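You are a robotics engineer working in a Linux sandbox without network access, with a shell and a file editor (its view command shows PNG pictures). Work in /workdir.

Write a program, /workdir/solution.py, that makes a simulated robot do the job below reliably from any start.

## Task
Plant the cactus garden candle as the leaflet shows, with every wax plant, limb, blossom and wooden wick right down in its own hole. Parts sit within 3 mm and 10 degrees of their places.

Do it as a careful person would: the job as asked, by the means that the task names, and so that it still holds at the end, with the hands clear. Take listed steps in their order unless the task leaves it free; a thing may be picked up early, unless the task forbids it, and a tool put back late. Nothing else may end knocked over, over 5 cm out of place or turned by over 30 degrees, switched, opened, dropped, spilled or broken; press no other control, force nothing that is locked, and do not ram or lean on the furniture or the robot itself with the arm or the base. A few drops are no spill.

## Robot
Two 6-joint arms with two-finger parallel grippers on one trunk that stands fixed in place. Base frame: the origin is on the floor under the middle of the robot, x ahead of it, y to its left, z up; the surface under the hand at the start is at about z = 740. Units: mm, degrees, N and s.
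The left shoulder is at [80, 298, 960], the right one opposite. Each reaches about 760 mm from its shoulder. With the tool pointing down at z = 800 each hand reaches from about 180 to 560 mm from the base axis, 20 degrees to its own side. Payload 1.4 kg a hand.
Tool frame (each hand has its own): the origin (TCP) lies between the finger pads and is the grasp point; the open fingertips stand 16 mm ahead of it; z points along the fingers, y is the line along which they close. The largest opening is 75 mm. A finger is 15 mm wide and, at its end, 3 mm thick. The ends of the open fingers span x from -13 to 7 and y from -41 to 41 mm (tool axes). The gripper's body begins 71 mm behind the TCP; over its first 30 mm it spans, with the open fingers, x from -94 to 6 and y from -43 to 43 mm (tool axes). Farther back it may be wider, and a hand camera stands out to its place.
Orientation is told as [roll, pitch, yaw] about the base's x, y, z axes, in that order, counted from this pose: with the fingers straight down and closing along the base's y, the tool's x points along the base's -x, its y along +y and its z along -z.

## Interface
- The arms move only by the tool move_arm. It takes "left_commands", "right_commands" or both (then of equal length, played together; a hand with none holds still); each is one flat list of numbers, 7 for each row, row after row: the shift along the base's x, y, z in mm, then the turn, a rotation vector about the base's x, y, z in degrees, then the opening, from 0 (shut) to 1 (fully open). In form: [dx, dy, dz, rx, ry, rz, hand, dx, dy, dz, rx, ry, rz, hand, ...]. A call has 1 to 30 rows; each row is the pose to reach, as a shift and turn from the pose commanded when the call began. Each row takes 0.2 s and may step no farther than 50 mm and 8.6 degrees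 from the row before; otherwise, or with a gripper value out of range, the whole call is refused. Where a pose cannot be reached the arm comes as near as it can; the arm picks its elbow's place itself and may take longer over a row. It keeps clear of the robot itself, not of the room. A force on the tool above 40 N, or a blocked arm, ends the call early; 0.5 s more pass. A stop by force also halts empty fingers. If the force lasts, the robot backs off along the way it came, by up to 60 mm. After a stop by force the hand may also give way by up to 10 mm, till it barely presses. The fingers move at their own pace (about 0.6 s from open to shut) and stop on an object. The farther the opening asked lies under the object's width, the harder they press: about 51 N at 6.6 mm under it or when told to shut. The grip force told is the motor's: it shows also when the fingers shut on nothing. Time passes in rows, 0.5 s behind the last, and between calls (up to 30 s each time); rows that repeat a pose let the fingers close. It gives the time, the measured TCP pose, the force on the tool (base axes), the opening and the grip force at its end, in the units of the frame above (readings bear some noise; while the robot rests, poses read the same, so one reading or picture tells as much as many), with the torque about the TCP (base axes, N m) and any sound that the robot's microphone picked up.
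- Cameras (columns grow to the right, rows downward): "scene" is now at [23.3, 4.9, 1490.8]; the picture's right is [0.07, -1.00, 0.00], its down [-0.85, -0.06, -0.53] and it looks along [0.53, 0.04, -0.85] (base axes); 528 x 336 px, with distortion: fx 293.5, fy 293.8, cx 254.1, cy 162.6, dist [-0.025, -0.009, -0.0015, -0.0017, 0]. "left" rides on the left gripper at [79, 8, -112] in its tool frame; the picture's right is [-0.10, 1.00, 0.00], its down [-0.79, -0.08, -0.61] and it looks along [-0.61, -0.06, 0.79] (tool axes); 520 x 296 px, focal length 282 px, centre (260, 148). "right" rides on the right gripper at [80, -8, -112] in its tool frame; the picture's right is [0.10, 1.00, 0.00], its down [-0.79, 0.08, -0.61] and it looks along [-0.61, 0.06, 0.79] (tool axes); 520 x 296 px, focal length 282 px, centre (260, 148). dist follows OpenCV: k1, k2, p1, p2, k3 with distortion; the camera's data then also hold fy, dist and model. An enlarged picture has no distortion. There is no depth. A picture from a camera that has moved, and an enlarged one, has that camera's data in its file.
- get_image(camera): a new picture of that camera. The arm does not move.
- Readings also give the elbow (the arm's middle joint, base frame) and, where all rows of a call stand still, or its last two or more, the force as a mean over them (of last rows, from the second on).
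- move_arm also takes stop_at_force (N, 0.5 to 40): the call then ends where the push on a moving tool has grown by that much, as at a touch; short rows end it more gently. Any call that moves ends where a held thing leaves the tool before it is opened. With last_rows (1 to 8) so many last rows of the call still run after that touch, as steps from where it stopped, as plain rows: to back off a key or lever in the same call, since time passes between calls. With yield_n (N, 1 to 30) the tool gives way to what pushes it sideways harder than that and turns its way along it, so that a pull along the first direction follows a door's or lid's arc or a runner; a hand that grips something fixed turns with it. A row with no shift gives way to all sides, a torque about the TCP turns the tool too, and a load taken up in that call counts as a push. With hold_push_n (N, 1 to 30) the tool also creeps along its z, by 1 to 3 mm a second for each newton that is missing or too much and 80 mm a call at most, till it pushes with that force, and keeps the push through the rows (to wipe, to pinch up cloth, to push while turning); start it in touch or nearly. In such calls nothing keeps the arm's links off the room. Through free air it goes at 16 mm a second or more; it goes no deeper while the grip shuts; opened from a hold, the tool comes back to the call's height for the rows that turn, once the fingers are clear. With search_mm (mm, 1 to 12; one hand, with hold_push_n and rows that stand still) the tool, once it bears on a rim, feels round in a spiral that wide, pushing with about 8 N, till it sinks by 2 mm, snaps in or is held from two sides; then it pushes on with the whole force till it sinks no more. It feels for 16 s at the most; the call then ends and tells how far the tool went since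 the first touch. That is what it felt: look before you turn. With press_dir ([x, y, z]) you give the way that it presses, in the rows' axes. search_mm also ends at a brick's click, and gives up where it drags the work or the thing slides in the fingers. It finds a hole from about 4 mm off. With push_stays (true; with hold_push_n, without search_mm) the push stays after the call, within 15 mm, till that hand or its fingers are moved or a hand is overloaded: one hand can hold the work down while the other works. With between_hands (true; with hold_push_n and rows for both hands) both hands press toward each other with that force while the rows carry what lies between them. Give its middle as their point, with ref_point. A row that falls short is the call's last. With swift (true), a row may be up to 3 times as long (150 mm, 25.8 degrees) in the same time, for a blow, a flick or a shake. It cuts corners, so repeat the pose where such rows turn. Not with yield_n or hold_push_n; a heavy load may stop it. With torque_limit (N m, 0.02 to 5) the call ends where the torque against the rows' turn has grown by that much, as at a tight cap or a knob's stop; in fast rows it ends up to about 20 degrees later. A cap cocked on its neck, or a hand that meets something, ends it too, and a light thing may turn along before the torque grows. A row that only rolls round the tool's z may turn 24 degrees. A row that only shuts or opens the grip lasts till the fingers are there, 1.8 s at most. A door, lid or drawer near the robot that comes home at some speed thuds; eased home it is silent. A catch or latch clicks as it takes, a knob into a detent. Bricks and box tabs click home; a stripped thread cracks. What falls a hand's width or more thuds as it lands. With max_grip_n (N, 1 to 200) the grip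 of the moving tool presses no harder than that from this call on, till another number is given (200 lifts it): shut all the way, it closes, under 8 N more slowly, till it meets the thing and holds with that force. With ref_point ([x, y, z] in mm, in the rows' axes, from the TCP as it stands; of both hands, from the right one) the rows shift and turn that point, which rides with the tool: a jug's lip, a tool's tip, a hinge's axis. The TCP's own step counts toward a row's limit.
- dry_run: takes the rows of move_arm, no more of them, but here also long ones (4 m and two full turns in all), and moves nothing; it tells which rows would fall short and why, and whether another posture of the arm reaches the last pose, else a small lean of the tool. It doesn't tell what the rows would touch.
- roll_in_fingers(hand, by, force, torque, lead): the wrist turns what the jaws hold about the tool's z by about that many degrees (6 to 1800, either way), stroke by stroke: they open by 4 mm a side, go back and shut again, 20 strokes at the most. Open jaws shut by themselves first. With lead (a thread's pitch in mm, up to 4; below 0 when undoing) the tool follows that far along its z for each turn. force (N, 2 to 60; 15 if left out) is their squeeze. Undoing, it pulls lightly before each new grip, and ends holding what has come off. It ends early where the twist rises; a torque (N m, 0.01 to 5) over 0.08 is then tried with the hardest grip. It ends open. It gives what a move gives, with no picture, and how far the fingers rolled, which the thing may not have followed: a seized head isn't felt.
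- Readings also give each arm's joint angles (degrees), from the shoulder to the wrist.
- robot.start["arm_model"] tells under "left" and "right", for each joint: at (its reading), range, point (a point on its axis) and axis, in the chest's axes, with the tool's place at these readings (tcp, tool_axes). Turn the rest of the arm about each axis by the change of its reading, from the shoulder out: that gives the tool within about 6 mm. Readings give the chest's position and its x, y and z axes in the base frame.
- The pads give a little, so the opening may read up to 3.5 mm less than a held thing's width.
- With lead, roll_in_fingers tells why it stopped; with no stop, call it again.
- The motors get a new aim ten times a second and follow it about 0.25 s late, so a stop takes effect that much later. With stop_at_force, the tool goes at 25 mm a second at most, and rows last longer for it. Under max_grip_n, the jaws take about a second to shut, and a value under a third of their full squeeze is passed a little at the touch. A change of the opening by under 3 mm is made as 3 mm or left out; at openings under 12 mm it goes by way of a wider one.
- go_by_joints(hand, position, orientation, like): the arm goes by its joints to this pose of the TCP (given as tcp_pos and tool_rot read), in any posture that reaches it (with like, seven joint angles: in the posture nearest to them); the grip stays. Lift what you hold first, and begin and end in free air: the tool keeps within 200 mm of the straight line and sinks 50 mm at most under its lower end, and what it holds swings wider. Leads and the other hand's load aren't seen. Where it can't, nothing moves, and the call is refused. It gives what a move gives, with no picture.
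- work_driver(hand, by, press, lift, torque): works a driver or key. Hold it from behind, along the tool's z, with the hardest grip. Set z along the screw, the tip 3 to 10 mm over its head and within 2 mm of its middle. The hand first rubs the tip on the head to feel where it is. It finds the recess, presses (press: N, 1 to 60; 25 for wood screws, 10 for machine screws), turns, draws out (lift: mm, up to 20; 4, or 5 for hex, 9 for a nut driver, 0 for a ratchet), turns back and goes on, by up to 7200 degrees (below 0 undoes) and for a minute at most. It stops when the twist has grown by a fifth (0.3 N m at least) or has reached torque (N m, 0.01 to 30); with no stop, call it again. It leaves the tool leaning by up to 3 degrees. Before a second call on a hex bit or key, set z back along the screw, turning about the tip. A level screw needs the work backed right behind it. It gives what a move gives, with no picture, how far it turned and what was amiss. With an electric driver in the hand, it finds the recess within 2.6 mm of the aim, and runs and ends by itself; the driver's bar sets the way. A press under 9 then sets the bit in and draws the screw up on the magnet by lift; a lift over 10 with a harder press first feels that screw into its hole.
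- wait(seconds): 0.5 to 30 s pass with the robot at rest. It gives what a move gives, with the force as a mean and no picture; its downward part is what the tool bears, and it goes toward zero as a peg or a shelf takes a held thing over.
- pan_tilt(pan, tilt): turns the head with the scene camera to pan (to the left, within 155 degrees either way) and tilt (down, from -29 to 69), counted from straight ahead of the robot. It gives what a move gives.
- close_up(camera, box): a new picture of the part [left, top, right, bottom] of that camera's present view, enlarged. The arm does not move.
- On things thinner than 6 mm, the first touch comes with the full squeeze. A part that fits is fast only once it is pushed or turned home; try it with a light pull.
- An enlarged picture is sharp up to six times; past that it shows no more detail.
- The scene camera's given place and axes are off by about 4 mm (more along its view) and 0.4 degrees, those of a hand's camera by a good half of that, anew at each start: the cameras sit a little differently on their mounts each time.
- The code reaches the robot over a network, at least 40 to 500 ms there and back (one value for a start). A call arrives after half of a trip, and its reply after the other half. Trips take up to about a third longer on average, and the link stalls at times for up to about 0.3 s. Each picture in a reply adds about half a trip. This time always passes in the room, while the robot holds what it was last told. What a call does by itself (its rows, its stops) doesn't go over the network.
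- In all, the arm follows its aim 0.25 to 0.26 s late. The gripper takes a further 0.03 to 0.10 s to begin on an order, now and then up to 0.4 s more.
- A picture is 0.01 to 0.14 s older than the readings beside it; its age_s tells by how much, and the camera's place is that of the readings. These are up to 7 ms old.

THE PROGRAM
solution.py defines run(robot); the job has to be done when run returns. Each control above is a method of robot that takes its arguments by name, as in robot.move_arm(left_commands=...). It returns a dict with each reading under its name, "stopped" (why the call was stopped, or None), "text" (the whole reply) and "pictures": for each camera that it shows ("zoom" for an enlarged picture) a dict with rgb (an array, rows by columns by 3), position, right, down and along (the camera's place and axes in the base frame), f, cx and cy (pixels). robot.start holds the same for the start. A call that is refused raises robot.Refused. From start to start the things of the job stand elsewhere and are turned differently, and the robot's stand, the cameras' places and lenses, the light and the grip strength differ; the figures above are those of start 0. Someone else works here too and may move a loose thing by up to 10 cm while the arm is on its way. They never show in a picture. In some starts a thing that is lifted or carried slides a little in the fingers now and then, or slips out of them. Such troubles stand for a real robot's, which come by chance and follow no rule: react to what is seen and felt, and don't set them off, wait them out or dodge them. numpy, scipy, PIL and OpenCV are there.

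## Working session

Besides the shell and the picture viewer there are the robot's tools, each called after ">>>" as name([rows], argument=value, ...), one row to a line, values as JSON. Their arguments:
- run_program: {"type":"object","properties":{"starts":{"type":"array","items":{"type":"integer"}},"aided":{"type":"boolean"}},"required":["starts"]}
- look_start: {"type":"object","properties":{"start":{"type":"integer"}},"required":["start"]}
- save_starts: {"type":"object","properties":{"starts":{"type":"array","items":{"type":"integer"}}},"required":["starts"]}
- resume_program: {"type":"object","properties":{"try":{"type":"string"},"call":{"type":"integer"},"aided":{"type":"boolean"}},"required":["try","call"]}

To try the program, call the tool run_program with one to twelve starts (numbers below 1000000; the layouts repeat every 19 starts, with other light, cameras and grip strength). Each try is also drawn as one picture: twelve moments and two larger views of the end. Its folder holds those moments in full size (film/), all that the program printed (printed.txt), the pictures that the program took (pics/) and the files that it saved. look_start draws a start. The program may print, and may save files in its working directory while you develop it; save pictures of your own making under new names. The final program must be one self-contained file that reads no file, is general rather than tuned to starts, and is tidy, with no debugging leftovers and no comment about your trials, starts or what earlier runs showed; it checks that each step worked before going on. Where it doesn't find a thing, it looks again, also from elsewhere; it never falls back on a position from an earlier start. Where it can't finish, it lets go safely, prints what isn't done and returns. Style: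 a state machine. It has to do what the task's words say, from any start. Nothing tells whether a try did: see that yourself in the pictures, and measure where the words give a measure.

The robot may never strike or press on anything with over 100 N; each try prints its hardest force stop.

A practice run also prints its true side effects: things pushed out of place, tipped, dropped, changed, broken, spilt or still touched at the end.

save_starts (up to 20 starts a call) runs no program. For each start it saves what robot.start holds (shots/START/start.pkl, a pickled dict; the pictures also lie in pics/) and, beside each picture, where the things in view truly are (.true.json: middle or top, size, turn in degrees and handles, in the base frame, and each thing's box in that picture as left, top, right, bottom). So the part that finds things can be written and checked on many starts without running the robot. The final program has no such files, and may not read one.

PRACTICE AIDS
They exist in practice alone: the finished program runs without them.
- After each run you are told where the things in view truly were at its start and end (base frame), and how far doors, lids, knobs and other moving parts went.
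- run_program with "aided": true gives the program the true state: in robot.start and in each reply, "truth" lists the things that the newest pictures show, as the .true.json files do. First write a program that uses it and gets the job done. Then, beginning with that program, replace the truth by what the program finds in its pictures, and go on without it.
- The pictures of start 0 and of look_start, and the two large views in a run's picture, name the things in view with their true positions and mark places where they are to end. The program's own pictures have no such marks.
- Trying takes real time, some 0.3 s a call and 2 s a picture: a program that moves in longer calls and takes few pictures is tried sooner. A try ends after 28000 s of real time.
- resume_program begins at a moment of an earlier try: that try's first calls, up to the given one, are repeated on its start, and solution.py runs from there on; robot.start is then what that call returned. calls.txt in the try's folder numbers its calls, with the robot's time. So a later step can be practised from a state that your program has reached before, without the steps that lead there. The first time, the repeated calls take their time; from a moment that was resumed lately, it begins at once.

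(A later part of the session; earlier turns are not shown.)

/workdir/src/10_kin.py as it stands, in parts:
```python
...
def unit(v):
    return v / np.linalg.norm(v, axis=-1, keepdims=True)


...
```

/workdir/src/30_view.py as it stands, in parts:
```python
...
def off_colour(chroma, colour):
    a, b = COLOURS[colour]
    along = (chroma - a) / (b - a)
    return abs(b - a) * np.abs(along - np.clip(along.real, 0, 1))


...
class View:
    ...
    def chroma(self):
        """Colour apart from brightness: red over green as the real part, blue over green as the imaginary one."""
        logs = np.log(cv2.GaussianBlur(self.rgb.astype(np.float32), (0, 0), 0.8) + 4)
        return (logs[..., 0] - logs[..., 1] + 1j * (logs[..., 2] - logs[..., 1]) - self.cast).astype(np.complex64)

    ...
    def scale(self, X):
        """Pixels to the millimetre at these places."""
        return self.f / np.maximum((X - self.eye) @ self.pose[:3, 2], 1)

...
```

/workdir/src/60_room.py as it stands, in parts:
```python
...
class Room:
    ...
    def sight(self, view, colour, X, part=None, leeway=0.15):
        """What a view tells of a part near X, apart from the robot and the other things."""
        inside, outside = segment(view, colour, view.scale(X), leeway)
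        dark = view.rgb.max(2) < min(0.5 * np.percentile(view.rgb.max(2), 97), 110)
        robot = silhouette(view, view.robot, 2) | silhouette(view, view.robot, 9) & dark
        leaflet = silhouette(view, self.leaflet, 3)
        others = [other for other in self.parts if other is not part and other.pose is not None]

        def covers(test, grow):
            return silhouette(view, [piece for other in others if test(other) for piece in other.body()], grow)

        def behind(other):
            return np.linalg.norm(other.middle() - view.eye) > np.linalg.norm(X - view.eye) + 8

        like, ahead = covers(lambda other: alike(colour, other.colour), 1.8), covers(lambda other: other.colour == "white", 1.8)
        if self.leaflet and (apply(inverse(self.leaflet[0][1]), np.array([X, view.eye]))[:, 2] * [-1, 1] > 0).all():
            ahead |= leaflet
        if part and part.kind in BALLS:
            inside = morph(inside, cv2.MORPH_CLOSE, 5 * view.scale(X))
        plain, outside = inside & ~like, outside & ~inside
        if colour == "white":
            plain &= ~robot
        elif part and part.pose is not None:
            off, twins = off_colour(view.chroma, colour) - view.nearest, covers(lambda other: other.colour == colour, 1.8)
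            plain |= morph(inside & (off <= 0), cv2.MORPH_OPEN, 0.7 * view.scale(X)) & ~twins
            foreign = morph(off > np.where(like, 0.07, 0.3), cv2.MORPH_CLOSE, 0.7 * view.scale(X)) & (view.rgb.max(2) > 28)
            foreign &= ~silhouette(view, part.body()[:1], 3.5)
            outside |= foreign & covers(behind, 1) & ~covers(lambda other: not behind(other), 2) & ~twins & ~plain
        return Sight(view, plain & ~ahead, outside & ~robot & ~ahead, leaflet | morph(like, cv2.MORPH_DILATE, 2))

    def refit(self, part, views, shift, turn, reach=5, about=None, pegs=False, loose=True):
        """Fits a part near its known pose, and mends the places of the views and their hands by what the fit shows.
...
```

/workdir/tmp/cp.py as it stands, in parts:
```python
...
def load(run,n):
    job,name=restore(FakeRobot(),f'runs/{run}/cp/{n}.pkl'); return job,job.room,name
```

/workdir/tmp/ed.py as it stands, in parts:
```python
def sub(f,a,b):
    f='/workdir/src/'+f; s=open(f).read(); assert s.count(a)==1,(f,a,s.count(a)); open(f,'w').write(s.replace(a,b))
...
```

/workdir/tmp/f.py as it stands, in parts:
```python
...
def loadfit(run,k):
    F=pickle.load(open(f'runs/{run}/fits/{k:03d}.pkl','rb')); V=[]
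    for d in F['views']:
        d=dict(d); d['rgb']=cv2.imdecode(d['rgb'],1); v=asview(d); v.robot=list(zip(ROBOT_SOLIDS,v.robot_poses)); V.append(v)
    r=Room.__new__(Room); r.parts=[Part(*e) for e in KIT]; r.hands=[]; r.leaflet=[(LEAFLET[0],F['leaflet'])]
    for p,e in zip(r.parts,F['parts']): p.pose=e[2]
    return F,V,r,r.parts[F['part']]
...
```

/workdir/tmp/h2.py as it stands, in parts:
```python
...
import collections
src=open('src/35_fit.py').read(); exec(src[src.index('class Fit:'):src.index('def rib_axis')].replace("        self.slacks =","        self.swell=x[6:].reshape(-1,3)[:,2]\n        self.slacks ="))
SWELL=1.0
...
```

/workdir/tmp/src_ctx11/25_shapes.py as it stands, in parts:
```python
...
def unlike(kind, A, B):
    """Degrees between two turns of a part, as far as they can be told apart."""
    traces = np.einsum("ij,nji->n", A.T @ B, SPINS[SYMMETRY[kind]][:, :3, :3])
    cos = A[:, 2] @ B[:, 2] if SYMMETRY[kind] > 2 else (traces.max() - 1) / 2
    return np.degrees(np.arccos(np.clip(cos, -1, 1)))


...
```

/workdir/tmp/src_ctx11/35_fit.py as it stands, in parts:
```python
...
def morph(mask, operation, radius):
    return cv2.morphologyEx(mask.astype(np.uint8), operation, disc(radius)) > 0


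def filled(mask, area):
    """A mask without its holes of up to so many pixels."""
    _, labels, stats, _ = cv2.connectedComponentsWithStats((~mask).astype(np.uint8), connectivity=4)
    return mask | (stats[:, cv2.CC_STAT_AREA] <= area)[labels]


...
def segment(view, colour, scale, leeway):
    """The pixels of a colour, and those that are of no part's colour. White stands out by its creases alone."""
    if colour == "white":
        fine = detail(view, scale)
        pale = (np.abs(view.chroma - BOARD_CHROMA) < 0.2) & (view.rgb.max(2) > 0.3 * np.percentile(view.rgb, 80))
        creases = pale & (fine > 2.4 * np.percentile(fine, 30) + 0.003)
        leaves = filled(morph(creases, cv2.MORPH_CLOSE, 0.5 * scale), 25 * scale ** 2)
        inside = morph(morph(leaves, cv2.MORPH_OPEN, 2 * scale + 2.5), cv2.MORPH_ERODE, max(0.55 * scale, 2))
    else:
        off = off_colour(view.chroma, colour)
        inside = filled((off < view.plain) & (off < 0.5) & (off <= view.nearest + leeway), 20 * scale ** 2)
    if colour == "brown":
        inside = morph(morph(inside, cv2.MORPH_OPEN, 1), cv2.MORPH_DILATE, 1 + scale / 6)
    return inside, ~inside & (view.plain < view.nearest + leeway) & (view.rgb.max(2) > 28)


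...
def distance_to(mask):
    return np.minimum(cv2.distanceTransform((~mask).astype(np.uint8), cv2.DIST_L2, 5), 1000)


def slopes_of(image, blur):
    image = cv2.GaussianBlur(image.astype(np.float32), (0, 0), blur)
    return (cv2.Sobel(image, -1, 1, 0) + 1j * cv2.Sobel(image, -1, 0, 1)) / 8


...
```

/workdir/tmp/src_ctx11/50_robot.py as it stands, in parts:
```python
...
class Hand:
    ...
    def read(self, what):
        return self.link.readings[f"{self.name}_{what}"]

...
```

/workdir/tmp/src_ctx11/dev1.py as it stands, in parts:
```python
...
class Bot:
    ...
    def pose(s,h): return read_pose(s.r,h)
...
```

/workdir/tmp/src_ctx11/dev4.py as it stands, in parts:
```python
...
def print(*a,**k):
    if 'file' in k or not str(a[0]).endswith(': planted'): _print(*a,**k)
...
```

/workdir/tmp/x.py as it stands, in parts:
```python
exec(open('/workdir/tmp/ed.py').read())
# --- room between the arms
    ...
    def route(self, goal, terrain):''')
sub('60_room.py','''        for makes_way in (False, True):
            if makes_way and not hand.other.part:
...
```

View /workdir/tmp/o.png

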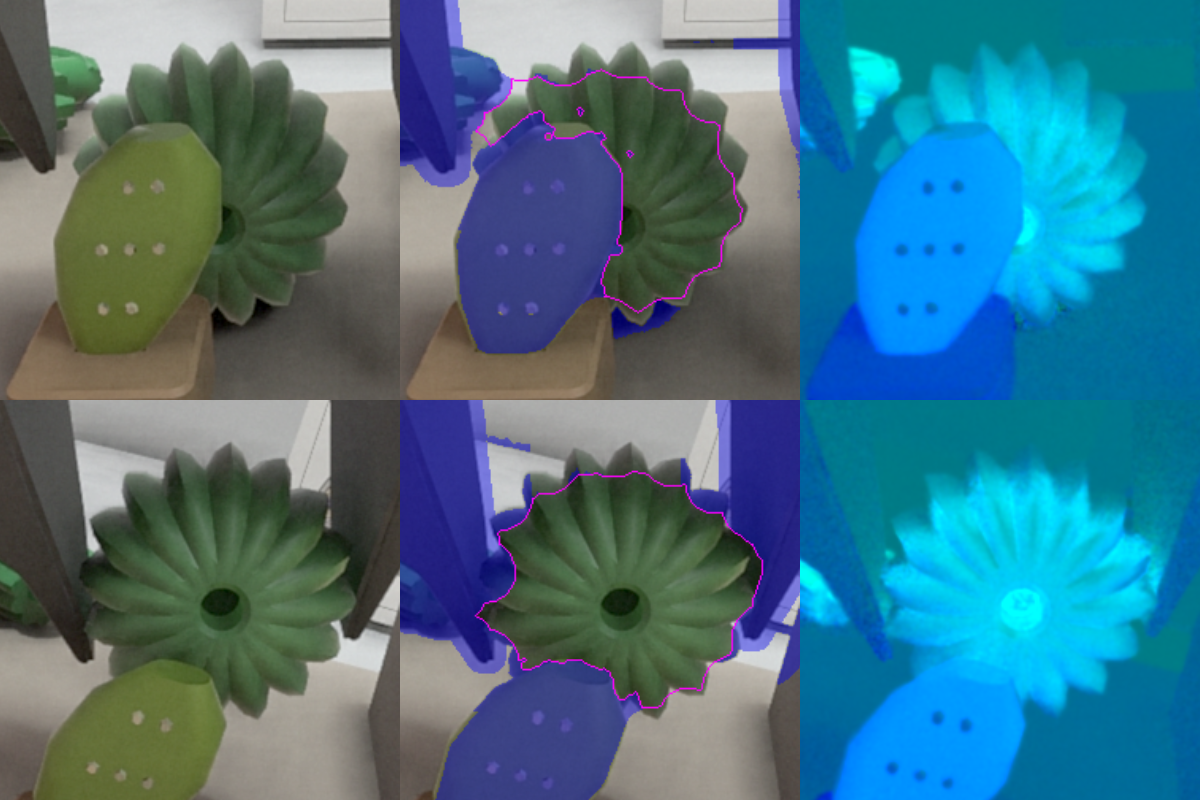

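```bash
cd /workdir && export OMP_NUM_THREADS=1 && cat > tmp/ev3.py <<'E'
exec(open('tmp/ev.py').read().split("if __name__")[0])
_seg=segment
def make(ratio):
    def segment(view,colour,scale,leeway):
        inside,outside=_seg(view,colour,scale,leeway)
        if ratio and colour in('green','teal'):
            off=off_colour(view.chroma,colour)
            faded=(off<ratio*view.plain)&(view.chroma.real<-0.1)&morph(inside,cv2.MORPH_DILATE,4*scale)&(off<=view.nearest+leeway)
            inside=filled(inside|faded,20*scale**2); outside&=~inside
        return inside,outside
    return segment
E=sum((pickle.load(open(f,'rb')) for f in ('tmp/evA.pkl','tmp/evB.pkl')),[])
E=[e for e in E if e['colour'] in('green','teal') and e['run'].startswith('038')][int(sys.argv[1])::2]
out=[]
for e in E:
    row=[]
    for ratio in (0,1.7,2.4):
        segment=make(ratio)
        F,V,r,p=loadfit(e['run'],e['k']); p.pose=F['before']
        for v in V: v.hand=None
        del GOT[:]; kw=dict(F['kw'],loose=False); r.refit(p,V,*F['args'],**kw); f=GOT[0]
        row.append((f.agree,f.clash,f.spill,np.linalg.norm(f.pose[:3,3]-F['before'][:3,3]),unlike(p.kind,f.pose[:3,:3],F['before'][:3,:3])))
    out.append((e['run'],e['k'],e['kind'],e['state'],np.array(row)))
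pickle.dump(out,open('tmp/ev3_%s.pkl'%sys.argv[1],'wb'))
E
time (python3 tmp/ev3.py 0 & python3 tmp/ev3.py 1; wait); cat > tmp/ev4.py <<'E'
import pickle,numpy as np
np.set_printoptions(precision=3,suppress=True,linewidth=200)
O=sum((pickle.load(open('tmp/ev3_%d.pkl'%k,'rb')) for k in (0,1)),[])
for kind in sorted({o[2] for o in O}):
    for name,st in (('seated',('release','inspect')),('other',('pick','check_hold','line_up','insert','hand_over'))):
        A=np.array([o[4] for o in O if o[2]==kind and o[3] in st]); print(kind,name,len(A),*A.mean(0))
for o in O:
    m=o[4][:,0]-2.5*o[4][:,1]-0.5*o[4][:,2]
    if m[2]<m[0]-0.07 or o[4][:,1].max()>0.08: print(o[:4],*o[4].round(2))
E
python3 tmp/ev4.py
```

```text
Traceback (most recent call last):
  File "/workdir/tmp/ev3.py", line 1, in <module>
    exec(open('tmp/ev.py').read().split("if __name__")[0])
    ~~~~^^^^^^^^^^^^^^^^^^^^^^^^^^^^^^^^^^^^^^^^^^^^^^^^^^
  File "<string>", line 2
    exec(open('tmp/f.py').read().split("
                                       ^
SyntaxError: unterminated string literal (detected at line 2)
Traceback (most recent call last):
  File "/workdir/tmp/ev3.py", line 1, in <module>
    exec(open('tmp/ev.py').read().split("if __name__")[0])
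    ~~~~^^^^^^^^^^^^^^^^^^^^^^^^^^^^^^^^^^^^^^^^^^^^^^^^^^
  File "<string>", line 2
    exec(open('tmp/f.py').read().split("
                                       ^
SyntaxError: unterminated string literal (detected at line 2)

real	0m0.075s
user	0m0.109s
sys	0m0.017s
Traceback (most recent call last):
  File "/workdir/tmp/ev4.py", line 3, in <module>
    O=sum((pickle.load(open('tmp/ev3_%d.pkl'%k,'rb')) for k in (0,1)),[])
  File "/workdir/tmp/ev4.py", line 3, in <genexpr>
    O=sum((pickle.load(open('tmp/ev3_%d.pkl'%k,'rb')) for k in (0,1)),[])
                       ~~~~^^^^^^^^^^^^^^^^^^^^^^^^^
FileNotFoundError: [Errno 2] No such file or directory: 'tmp/ev3_0.pkl'
```

```bash
cd /workdir && export OMP_NUM_THREADS=1 && sed -i "1s/.*/exec(open('tmp\/ev.py').read().rsplit('\\\\nif __name__',1)[0])/" tmp/ev3.py && head -1 tmp/ev3.py && time (python3 tmp/ev3.py 0 & python3 tmp/ev3.py 1; wait); python3 tmp/ev4.py
```

```text
exec(open('tmp/ev.py').read().rsplit('\nif __name__',1)[0])
arm seated 44 [0.402 0.031 0.005 1.088 1.083] [0.404 0.031 0.003 1.081 1.072] [0.403 0.03  0.003 1.073 1.067]
arm other 109 [0.364 0.001 0.002 1.143 0.852] [0.372 0.001 0.002 1.116 0.79 ] [0.373 0.001 0.002 1.124 0.827]
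large barrel seated 21 [0.705 0.004 0.004 0.297 0.778] [0.705 0.004 0.004 0.284 0.776] [0.705 0.004 0.004 0.282 0.77 ]
large barrel other 82 [0.505 0.017 0.003 0.883 1.331] [0.52  0.015 0.006 0.847 1.347] [0.522 0.014 0.006 0.852 1.347]
plump rosette seated 20 [0.729 0.    0.    0.439 0.654] [0.728 0.    0.    0.464 0.681] [0.728 0.    0.    0.455 0.654]
plump rosette other 44 [0.347 0.002 0.001 0.773 0.881] [0.367 0.001 0.001 0.791 0.902] [0.37  0.001 0.001 0.792 0.892]
small barrel seated 21 [0.806 0.001 0.002 0.338 1.051] [0.817 0.    0.002 0.326 1.079] [0.818 0.    0.002 0.329 1.052]
small barrel other 71 [0.53  0.001 0.004 0.872 1.592] [0.553 0.001 0.007 0.859 1.667] [0.556 0.001 0.007 0.86  1.624]
trunk seated 21 [0.689 0.002 0.    0.776 1.645] [0.691 0.001 0.    0.777 1.617] [0.691 0.001 0.    0.778 1.611]
trunk other 132 [0.596 0.007 0.002 0.894 1.358] [0.601 0.007 0.003 0.904 1.379] [0.601 0.007 0.003 0.905 1.385]
('038_start58', 89, 'arm', 'release') [0.   0.26 0.   1.39 2.96] [0.   0.26 0.   1.44 2.91] [0.   0.27 0.   1.46 2.94]
('038_start58', 99, 'trunk', 'line_up') [0.22 0.31 0.03 0.44 8.03] [0.22 0.31 0.03 0.43 8.19] [0.22 0.31 0.03 0.43 8.21]
('038_start58', 101, 'trunk', 'line_up') [0.1  0.22 0.02 0.35 4.6 ] [0.1  0.2  0.01 0.32 4.2 ] [0.1  0.22 0.02 0.33 4.61]
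('038_start58', 109, 'arm', 'release') [0.09 0.49 0.14 8.23 2.94] [0.06 0.5  0.   7.95 3.07] [0.06 0.48 0.02 7.6  2.87]
('038_start60', 12, 'trunk', 'insert') [0.5  0.14 0.   2.7  2.4 ] [0.5  0.14 0.   2.82 2.19] [0.5  0.14 0.   2.82 2.29]
('038_start70', 0, 'large barrel', 'pick') [0.25 0.2  0.01 1.13 1.78] [0.28 0.18 0.01 1.17 1.28] [0.29 0.16 0.01 1.13 1.33]
('038_start70', 2, 'large barrel', 'pick') [0.41 0.15 0.   1.69 1.33] [0.44 0.11 0.01 1.48 1.27] [0.45 0.11 0.01 1.47 1.24]
('038_start70', 4, 'large barrel', 'check_hold') [0.14 0.09 0.01 1.51 2.55] [0.16 0.08 0.01 1.44 2.1 ] [0.16 0.08 0.01 1.43 2.12]
('038_start70', 6, 'large barrel', 'check_hold') [0.16 0.08 0.01 1.83 2.77] [0.19 0.08 0.01 1.47 2.78] [0.19 0.08 0.01 1.4  2.72]
('038_start70', 8, 'large barrel', 'check_hold') [0.17 0.08 0.01 1.85 2.72] [0.18 0.08 0.01 1.42 2.99] [0.18 0.08 0.01 1.44 2.73]
('038_start70', 12, 'large barrel', 'release') [0.69 0.09 0.   0.18 1.47] [0.7  0.08 0.   0.2  1.49] [0.7  0.08 0.   0.21 1.49]
('038_start58', 108, 'arm', 'release') [0.01 0.51 0.08 3.01 2.91] [0.02 0.49 0.12 2.94 2.8 ] [0.02 0.49 0.1  2.94 2.82]
('038_start70', 1, 'large barrel', 'pick') [0.24 0.15 0.   3.47 0.73] [0.32 0.12 0.   2.48 0.58] [0.33 0.12 0.   2.45 0.55]
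('038_start70', 3, 'large barrel', 'check_hold') [0.15 0.09 0.01 1.66 1.89] [0.2  0.09 0.01 1.39 1.76] [0.2  0.09 0.01 1.41 1.65]
('038_start70', 5, 'large barrel', 'check_hold') [0.15 0.09 0.01 1.68 2.25] [0.17 0.09 0.01 1.49 2.06] [0.17 0.09 0.01 1.47 1.93]
('038_start70', 7, 'large barrel', 'check_hold') [0.17 0.08 0.01 1.92 1.71] [0.18 0.08 0.01 1.46 1.9 ] [0.19 0.08 0.01 1.44 1.85]
('038_start70', 11, 'large barrel', 'insert') [0.28 0.08 0.01 0.16 0.34] [0.27 0.07 0.   0.51 0.36] [0.28 0.07 0.01 0.53 0.29]
real	3m22.340s
user	6m33.160s
sys	0m2.459s
```

```bash
cd /workdir && export OMP_NUM_THREADS=1 && python3 - <<'E'
exec(open('/workdir/tmp/ed.py').read())
sub('60_room.py','''            inside = morph(inside, cv2.MORPH_CLOSE, 5 * view.scale(X))''',
'''            endways = part.pose is not None and abs(unit(view.eye - X) @ part.pose[:3, 2]) > 0.75
            inside = bridged(inside & ~like, (12 if endways else 2) * view.scale(X)) | inside''')
sub('35_fit.py','''def slopes_of(image, blur):''','''def bridged(mask, radius):
    """A mask with those of its notches filled that a disc does not get into."""
    return distance_to(distance_to(mask) > radius) > radius


def slopes_of(image, blur):''')
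sub('35_fit.py','''        inside = filled((off < view.plain) & (off < 0.5) & (off <= view.nearest + leeway), 20 * scale ** 2)
''','''        pure, faded = ((off < share * view.plain) & (off <= view.nearest + leeway) for share in (1, 2))
        pure &= off < 0.5
        faded &= (view.chroma.real < -0.1) & (distance_to(pure) < 4 * scale) & (colour in ("green", "teal"))
        inside = filled(pure | faded, 20 * scale ** 2)
''')
E
cat > tmp/ev3.py <<'E'
exec(open('tmp/ev.py').read().rsplit('\nif __name__',1)[0])
O=pickle.load(open('tmp/ev3_%s.pkl'%sys.argv[1],'rb')); out=[]
for run,k,kind,st,rows in O:
    if 'barrel' not in kind: continue
    F,V,r,p=loadfit(run,k); p.pose=F['before']
    for v in V: v.hand=None
    del GOT[:]; kw=dict(F['kw'],loose=False); r.refit(p,V,*F['args'],**kw); f=GOT[0]
    rows=np.array([rows[0],rows[1],(f.agree,f.clash,f.spill,np.linalg.norm(f.pose[:3,3]-F['before'][:3,3]),unlike(p.kind,f.pose[:3,:3],F['before'][:3,:3]))])
    out.append((run,k,kind,st,rows))
pickle.dump(out,open('tmp/ev5_%s.pkl'%sys.argv[1],'wb'))
E
(python3 tmp/ev3.py 0 & python3 tmp/ev3.py 1; wait); sed 's/ev3_/ev5_/' tmp/ev4.py | python3 - ; python3 tmp/f.py 038_start70 0 2 3 12
```

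```text
large barrel seated 21 [0.705 0.004 0.004 0.297 0.778] [0.705 0.004 0.004 0.284 0.776] [0.747 0.    0.    0.271 1.058]
large barrel other 82 [0.505 0.017 0.003 0.883 1.331] [0.52  0.015 0.006 0.847 1.347] [0.535 0.012 0.004 0.849 1.402]
small barrel seated 21 [0.806 0.001 0.002 0.338 1.051] [0.817 0.    0.002 0.326 1.079] [0.825 0.    0.001 0.35  0.934]
small barrel other 71 [0.53  0.001 0.004 0.872 1.592] [0.553 0.001 0.007 0.859 1.667] [0.571 0.001 0.004 0.849 1.537]
('038_start70', 0, 'large barrel', 'pick') [0.25 0.2  0.01 1.13 1.78] [0.28 0.18 0.01 1.17 1.28] [0.31 0.14 0.   0.63 1.79]
('038_start70', 2, 'large barrel', 'pick') [0.41 0.15 0.   1.69 1.33] [0.44 0.11 0.01 1.48 1.27] [0.47 0.09 0.   1.25 0.98]
('038_start70', 4, 'large barrel', 'check_hold') [0.14 0.09 0.01 1.51 2.55] [0.16 0.08 0.01 1.44 2.1 ] [0.23 0.07 0.   1.26 2.96]
('038_start70', 6, 'large barrel', 'check_hold') [0.16 0.08 0.01 1.83 2.77] [0.19 0.08 0.01 1.47 2.78] [0.24 0.08 0.   1.22 2.88]
('038_start70', 8, 'large barrel', 'check_hold') [0.17 0.08 0.01 1.85 2.72] [0.18 0.08 0.01 1.42 2.99] [0.23 0.07 0.   1.35 2.94]
('038_start70', 12, 'large barrel', 'release') [0.69 0.09 0.   0.18 1.47] [0.7  0.08 0.   0.2  1.49] [0.8  0.   0.   0.22 1.34]
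('038_start70', 1, 'large barrel', 'pick') [0.24 0.15 0.   3.47 0.73] [0.32 0.12 0.   2.48 0.58] [0.34 0.09 0.   2.18 0.71]
('038_start70', 3, 'large barrel', 'check_hold') [0.15 0.09 0.01 1.66 1.89] [0.2  0.09 0.01 1.39 1.76] [0.25 0.08 0.   1.24 2.36]
('038_start70', 5, 'large barrel', 'check_hold') [0.15 0.09 0.01 1.68 2.25] [0.17 0.09 0.01 1.49 2.06] [0.23 0.07 0.   1.3  2.61]
('038_start70', 7, 'large barrel', 'check_hold') [0.17 0.08 0.01 1.92 1.71] [0.18 0.08 0.01 1.46 1.9 ] [0.26 0.07 0.   1.33 2.61]
('038_start70', 11, 'large barrel', 'insert') [0.28 0.08 0.01 0.16 0.34] [0.27 0.07 0.   0.51 0.36] [0.3  0.03 0.   0.58 1.24]
```

View /workdir/tmp/o.png

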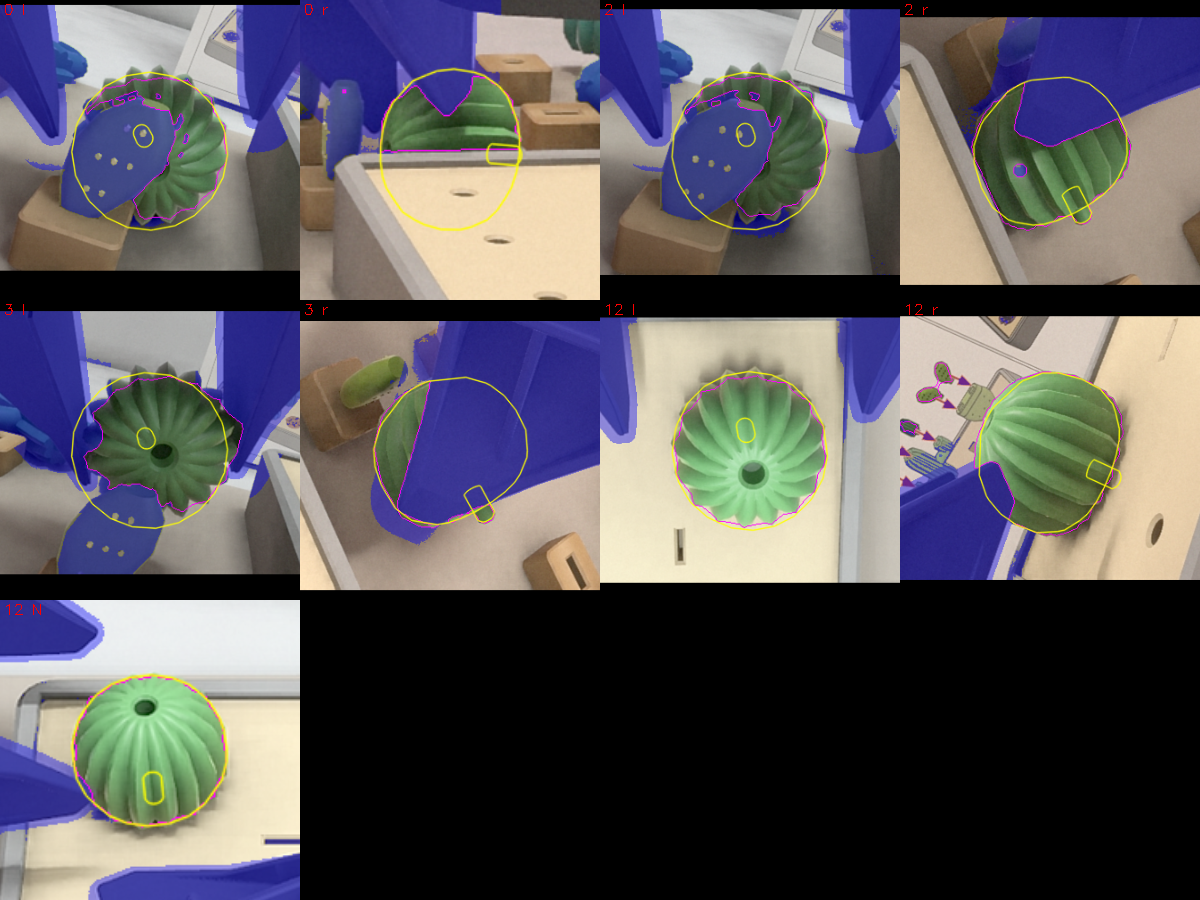

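```bash
cd /workdir && ls src tmp | head -80 && cat build.sh && wc -l src/*.py
```

```text
src:
00_head.py
10_kin.py
20_board.py
25_shapes.py
26_gripper.py
28_terrain.py
30_view.py
35_fit.py
50_robot.py
60_room.py
65_grasps.py
70_plan.py
75_goals.py
80_job.py
dev1.py
dev2.py
dev3.py
dev4.py
dev5.py
head.py
kin.py

tmp:
a.png
a.txt
a1.py
a2.py
a3.py
anc.py
b.png
b.txt
ba.py
ba2.py
ba3.py
ba4.py
ba5.py
ba6.py
ba7.py
ba8.py
c1.py
cal.py
cal2.py
cal3.py
cal4.py
cp.py
d1.py
dry.py
e.py
e1.py
e2.py
e_collect.py
e_survey.py
ed.py
ev.py
ev2.py
ev3.py
ev3_0.pkl
ev3_1.pkl
ev4.py
ev5_0.pkl
ev5_1.pkl
evA.pkl
evB.pkl
f.py
fits.pkl
g.py
g1.py
h.py
h2.py
ins.py
k.py
k1.py
k2.py
k3.py
lib.py
o.png
o1.py
o1.txt
o2.py
cd /workdir; cat src/[0-9]*.py "$@" > solution.py
    14 src/00_head.py
   128 src/10_kin.py
    21 src/20_board.py
   107 src/25_shapes.py
    36 src/26_gripper.py
   142 src/28_terrain.py
   229 src/30_view.py
   406 src/35_fit.py
   418 src/50_robot.py
   371 src/60_room.py
    92 src/65_grasps.py
   237 src/70_plan.py
    44 src/75_goals.py
   291 src/80_job.py
    45 src/dev1.py
    33 src/dev2.py
    51 src/dev3.py
   124 src/dev4.py
    36 src/dev5.py
     5 src/head.py
   119 src/kin.py
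  2949 total
```

```bash
cd /workdir && cat src/80_job.py
```

```text
GRIP_FORCE = 20.0
ATTEMPTS, PATIENCE = 12, 80
# Pushes in newtons and sways in millimetres with which a peg finds its hole, and then goes down in it.
SEEKING = (1.5, 0), (0.8, 2.5), (0.8, 4), (1.0, 5.5)
SINKING = (1.5, 0), (1.5, 0), (1.5, 2), (2.5, 3)


def peg_length(part):
    return -SOLIDS[part.kind][0].corners[:, 2].min()


class Job:
    """The state machine. Each state is a method that gives the next one.

    A part goes pick, check_hold, plan_on, (hand_over,) line_up, insert, release; set_down ends a hold that
    leads nowhere. take_stock and choose come between the parts, and recover follows on every Trouble.
    """

    def __init__(self, robot):
        self.room, self.goals = Room(robot), leaflet_goals()
        self.goal, self.part, self.way, self.grasp = None, None, None, None
        self.ready, self.inspected = False, False
        self.plans, self.misses, self.troubles = 0, 0, 0

    def run(self):
        state = self.get_ready
        while state and self.troubles < PATIENCE + 4:
            try:
                state = state()
            except (Trouble, self.room.link.robot.Refused, ValueError, cv2.error) as trouble:
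                print(f"{self.part or 'Getting ready'}: {trouble}")
                self.troubles += 1 if self.ready else PATIENCE // 4
                state = self.recover
        for goal in self.goals:
            if not goal.part:
                print(f"Not done: the {goal.name} is not planted.")

    # -- states
    def get_ready(self):
        for hand in self.room.hands:
            hand.grip(FULL_OPENING)
            hand.travel([PARKING[hand.name]])
        self.room.find_board()
        for hand in self.room.hands:
            self.room.calibrate(hand)
            self.room.go(hand, PARKING[hand.name])
        self.ready = True
        return self.take_stock

    def take_stock(self):
        self.room.park()
        self.room.audit()
        self.room.sockets = [(goal.name, goal.poses()[0][0]) for goal in self.goals if goal.carrier and goal.ready()]
        self.room.survey()
        for goal in self.goals:
            if goal.part and not goal.holds(goal.part.pose, 6, 20):
                goal.part = None
            if not goal.part:
                goal.part = next((part for part in self.candidates(goal) if goal.holds(part.pose, 2, 7)), None)
        return self.choose

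    def choose(self):
        waiting = [goal for goal in self.goals if not goal.part and goal.ready() and goal.failures < ATTEMPTS]
        if self.troubles >= PATIENCE or self.inspected and not waiting:
            return self.finish
        if not waiting:
            return self.inspect
        self.goal = min(waiting, key=lambda goal: (goal.step, goal.failures // 3))
        for plan in (Planner.from_rest, Planner.rescue):
            ways = [(plan(self.planner(part)), part) for part in self.candidates(self.goal)]
            self.way, self.part = min(ways, key=lambda entry: entry[0].cost, default=(Way(), None))
            if self.way.hand:
                return self.pick
        self.goal.failures += 3
        for part in self.candidates(self.goal):
            part.doubtful = True
        return self.take_stock

    def pick(self):
        self.plans, self.misses, self.inspected = 0, 0, False
        self.seize(self.way.hand, self.way.grasp, self.way.width)
        self.withdraw()
        return self.check_hold

    def check_hold(self):
        hand = self.holder()
        if not any(self.refit_held(self.room.observe(self.part.points(), self.part, movers), shift, turn)
                   for movers, shift, turn in (([], 1.2, 3), ([hand.other], 2, 7))):
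            raise Trouble("it is not seen in the fingers")
        return self.plan_on

    def plan_on(self):
        hand, planner, self.way = self.holder(), self.planner(self.part), Way()
        self.plans += 1
        if self.plans < 8 and self.misses < 4:
            self.way = planner.from_hand(hand, self.grasp)
        if not self.way.hand:
            self.goal.failures += 1
            self.way = planner.to_stand(hand) if self.plans < 12 else Way()
        if not self.way.hand:
            return self.set_down
        return self.hand_over if self.way.target is None else self.line_up

    def hand_over(self):
        giver = self.holder()
        self.room.go(giver, self.way.meeting)
        self.seize(giver.other, self.way.next_grasp, self.way.next_width)
        self.let_go(giver)
        return self.check_hold

    def line_up(self):
        hand, planned = self.holder(), self.holder().hold
        self.room.go(hand, hand.solve(self.tool_over(LIFT))[0])
        hand.creep(self.tool_over(peg_length(self.part) + 9), 6 * UP, fresh=True)
        views = []
        for _ in range(4):
            views += self.look_at_seat([hand.other], views)
            self.find_seat(views)
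            if sum(view.hand is hand.other and view.slack < 1 for view in views) > 1:
                break
        if not self.refit_held(views, 1.8, 3, pegs=True):
            raise Trouble("it is not seen over its hole")
        if same_place(self.part.kind, hand.hold, planned, 6, 8):
            return self.insert
        self.withdraw()
        return self.plan_on

    def insert(self):
        hand, seat, peg = self.holder(), self.way.target, peg_length(self.part)
        for _ in range(3):
            if np.linalg.norm(hand.creep(self.tool_over(peg + 3), 6 * UP)[:2]) < 0.9:
                break
        hand.creep_on(self.tool_over(peg - 2))
        for force, sway in SEEKING[self.part.kind == "wick":]:
            hand.press(self.tool_over(np.clip(self.height(), peg - 2, peg)), seat[:3, 3], force, sway)
            if self.height() < peg - 3:
                break
        for force, sway in SINKING if self.height() < peg - 1.5 else ():
            hand.press(self.tool_over(max(self.height() - 4, 0)), seat[:3, 3], force, sway)
            if self.height() < 1.6 or np.linalg.norm(self.part.pose[:2, 3] - seat[:2, 3]) > 3.5:
                break
        hand.press(self.tool_over(max(self.height(), 0)), seat[:3, 3], 0.5)
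        seen = abs(self.height()) < 5.5 and any(self.refit_held(self.look_at_seat(movers), 1.2, 3) for movers in ([], [hand.other]))
        if not same_place(self.part.kind, self.part.pose, seat, 5.5 if seen else 2.8, 15):
            self.withdraw()
            raise Trouble("it has not gone into its hole")
        return self.release

    def release(self):
        self.let_go(self.holder())
        if not self.room.sits(self.part, self.way.target):
            raise Trouble("it is not seen to sit in its hole")
        if self.goal.holds(self.part.pose, 3, 10):
            self.goal.part = self.part
            print(f"{self.part}: planted")
        else:
            self.goal.failures += 0.5
        return self.take_stock

    def set_down(self):
        hand = self.holder()
        self.way = self.planner(self.part).laying(hand)
        self.room.go(hand, hand.solve(self.tool_over(LIFT))[0])
        hand.creep(self.tool_over(6), 6 * UP, fresh=True)
        hand.creep_on(self.tool_over(-1))
        self.let_go(hand)
        self.part.doubtful = True
        return self.take_stock

    def inspect(self):
        self.inspected = True
        self.room.observe(np.array([0, 0, WAX + 20]) + CROSS * [50, 110, 20], None, self.room.hands, 30)
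        for goal in self.goals:
            if goal.part and not self.room.sits(goal.part, goal.part.pose):
                goal.part, goal.failures = None, goal.failures + 1
        return self.take_stock

    def finish(self):
        self.room.park()

    def recover(self):
        if not self.ready:
            return self.get_ready if self.troubles < PATIENCE else None
        if self.goal:
            self.goal.failures += 1
        self.misses += 1
        self.room.link.call("wait", seconds=1.0)
        for hand in self.room.hands:
            if hand.part and (hand.other.part or hand.read("finger_gap") < hand.width / 2 - 1.5):
                hand.lose()
        for hand in sorted(self.room.hands, key=lambda hand: hand.part is not None):
            if hand.room(hand.joints()[None], self.room.terrain())[0] < 2:
                self.withdraw() if hand.part else self.let_go(hand)
        if not self.holder():
            return self.take_stock
        return self.check_hold if self.misses < 7 and self.troubles < PATIENCE else self.set_down

    # -- what the states share
    def holder(self):
        return next((hand for hand in self.room.hands if hand.part), None)

    def candidates(self, goal):
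        return [part for part in self.room.lying() if str(part) == goal.name and all(other.part is not part for other in self.goals)]

    def planner(self, part):
        return Planner(self.room, part, self.goal.poses(), int(self.goal.failures))

    def tool_over(self, height):
        return shifted(self.way.target, height * UP) @ inverse(self.holder().hold)

    def height(self):
        return self.part.pose[2, 3] - self.way.target[2, 3]

    def look_at_seat(self, movers, before=()):
        points = np.vstack([self.part.points(), apply(self.way.target, np.repeat(CROSS * [25, 25, 0], 4, axis=0))])
        peg = apply(self.part.pose, [(0, 0, -depth) for depth in (3, 5, 7, 9)])
        mouth = apply(self.way.target, 4 * CROSS[[0, 1, 3, 4]] + UP)
        return self.room.observe(points, self.part, movers, 18, np.vstack([peg, mouth]), before)

    def find_seat(self, views):
        """Mends the views by the hole, or the views and the seat by the part that it is on."""
        X = self.way.target[:3, 3]
        if not self.goal.carrier or not self.goal.holds(self.way.target, 3, 10):
            for view in views:
                if view.slack > 0.7:
                    miss = find_hole(view, PEGS[self.part.kind], self.way.target, self.part.body())
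                    if miss is not None:
                        view.mend(miss, 0.4)
        else:
            carrier = self.goal.carrier.part
            before = carrier.pose
            carrier.doubtful = not self.room.refit(carrier, views, 0.3, np.array([1, 1, 2]), about=frame(p=before[:3, 3]), loose=False)
            if carrier.doubtful:
                self.misses += 1
                raise Trouble(f"the {carrier} is not seen")
            self.way.target = shifted(self.way.target, apply(carrier.pose @ inverse(before), X) - X)

    def refit_held(self, views, shift, turn, pegs=False):
        hand = self.holder()
        about = frame(hand.tool()[:3, :3], apply(hand.tool(), [0, 0, 8]))
        slack = min([view.slack for view in views if view.hand is hand], default=2.0)
        return self.room.refit(self.part, views, np.array([shift, slack + 0.5, shift]), np.array([0.4, 1, 0.4]) * turn,
                               4 + 0.8 * turn, about, pegs)

    def seize(self, hand, grasp, width):
        """Closes a hand on the part, unless that is not seen where it was thought to be."""
        room, part, before = self.room, self.part, self.part.pose
        hand.grip(opened(width, TAKING))
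        room.go(hand, hand.solve(backed(part.pose @ grasp, STANDOFF))[0])
        tool = part.pose @ grasp
        start = -10 * tool[:3, 2]
        hand.creep(backed(tool, STANDOFF - 10), start, fresh=True)
        views = room.observe(part.points(), part)
        found = self.refit_held(views, 1.2, 2.5) if hand.other.part else room.refit(part, views, np.array([1, 1, 0.5]), 1.5)
        if not found or not same_place(part.kind, part.pose, before, 7, 12):
            hand.glide(start)
            part.doubtful = not hand.other.part
            raise Trouble("it is not seen before the fingers")
        tool = frame(tool[:3, :3], (part.pose @ grasp)[:3, 3])
        for _ in range(3):
            if np.linalg.norm(hand.creep(tool, start)) < 1.5:
                break
        hand.grip(0, max_grip_n=GRIP_FORCE)
        hand.width = width
        if not 0.6 * width - 2 < hand.read("finger_gap") < width + 2.5:
            self.let_go(hand)
            part.doubtful = not hand.other.part
            raise Trouble("the fingers have not closed on it")
        self.grasp = inverse(part.pose) @ tool
        hand.part, hand.hold = part, inverse(self.grasp)
        hand.carry()

    def withdraw(self):
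        if not self.holder().withdraw(self.room.terrain()):
            self.let_go(self.holder())
            self.part.doubtful = True
            raise Trouble("it sticks")

    def let_go(self, hand):
        """Opens a hand as far as there is room, and draws it back along its fingers."""
        openings = np.maximum(opened(hand.width, np.array([LEAVING, 5.5, 8, 11, 15])), hand.opening)
        clear = hand.room(np.array([hand.joints()] * len(openings)), self.room.terrain(), 0, openings) > 0
        hand.part = None
        hand.grip(openings[max(np.argmin(np.append(clear, False)) - 1, 0)])
        hand.glide(-STANDOFF * hand.tool()[:3, 2])


def run(robot):
    Job(robot).run()
```

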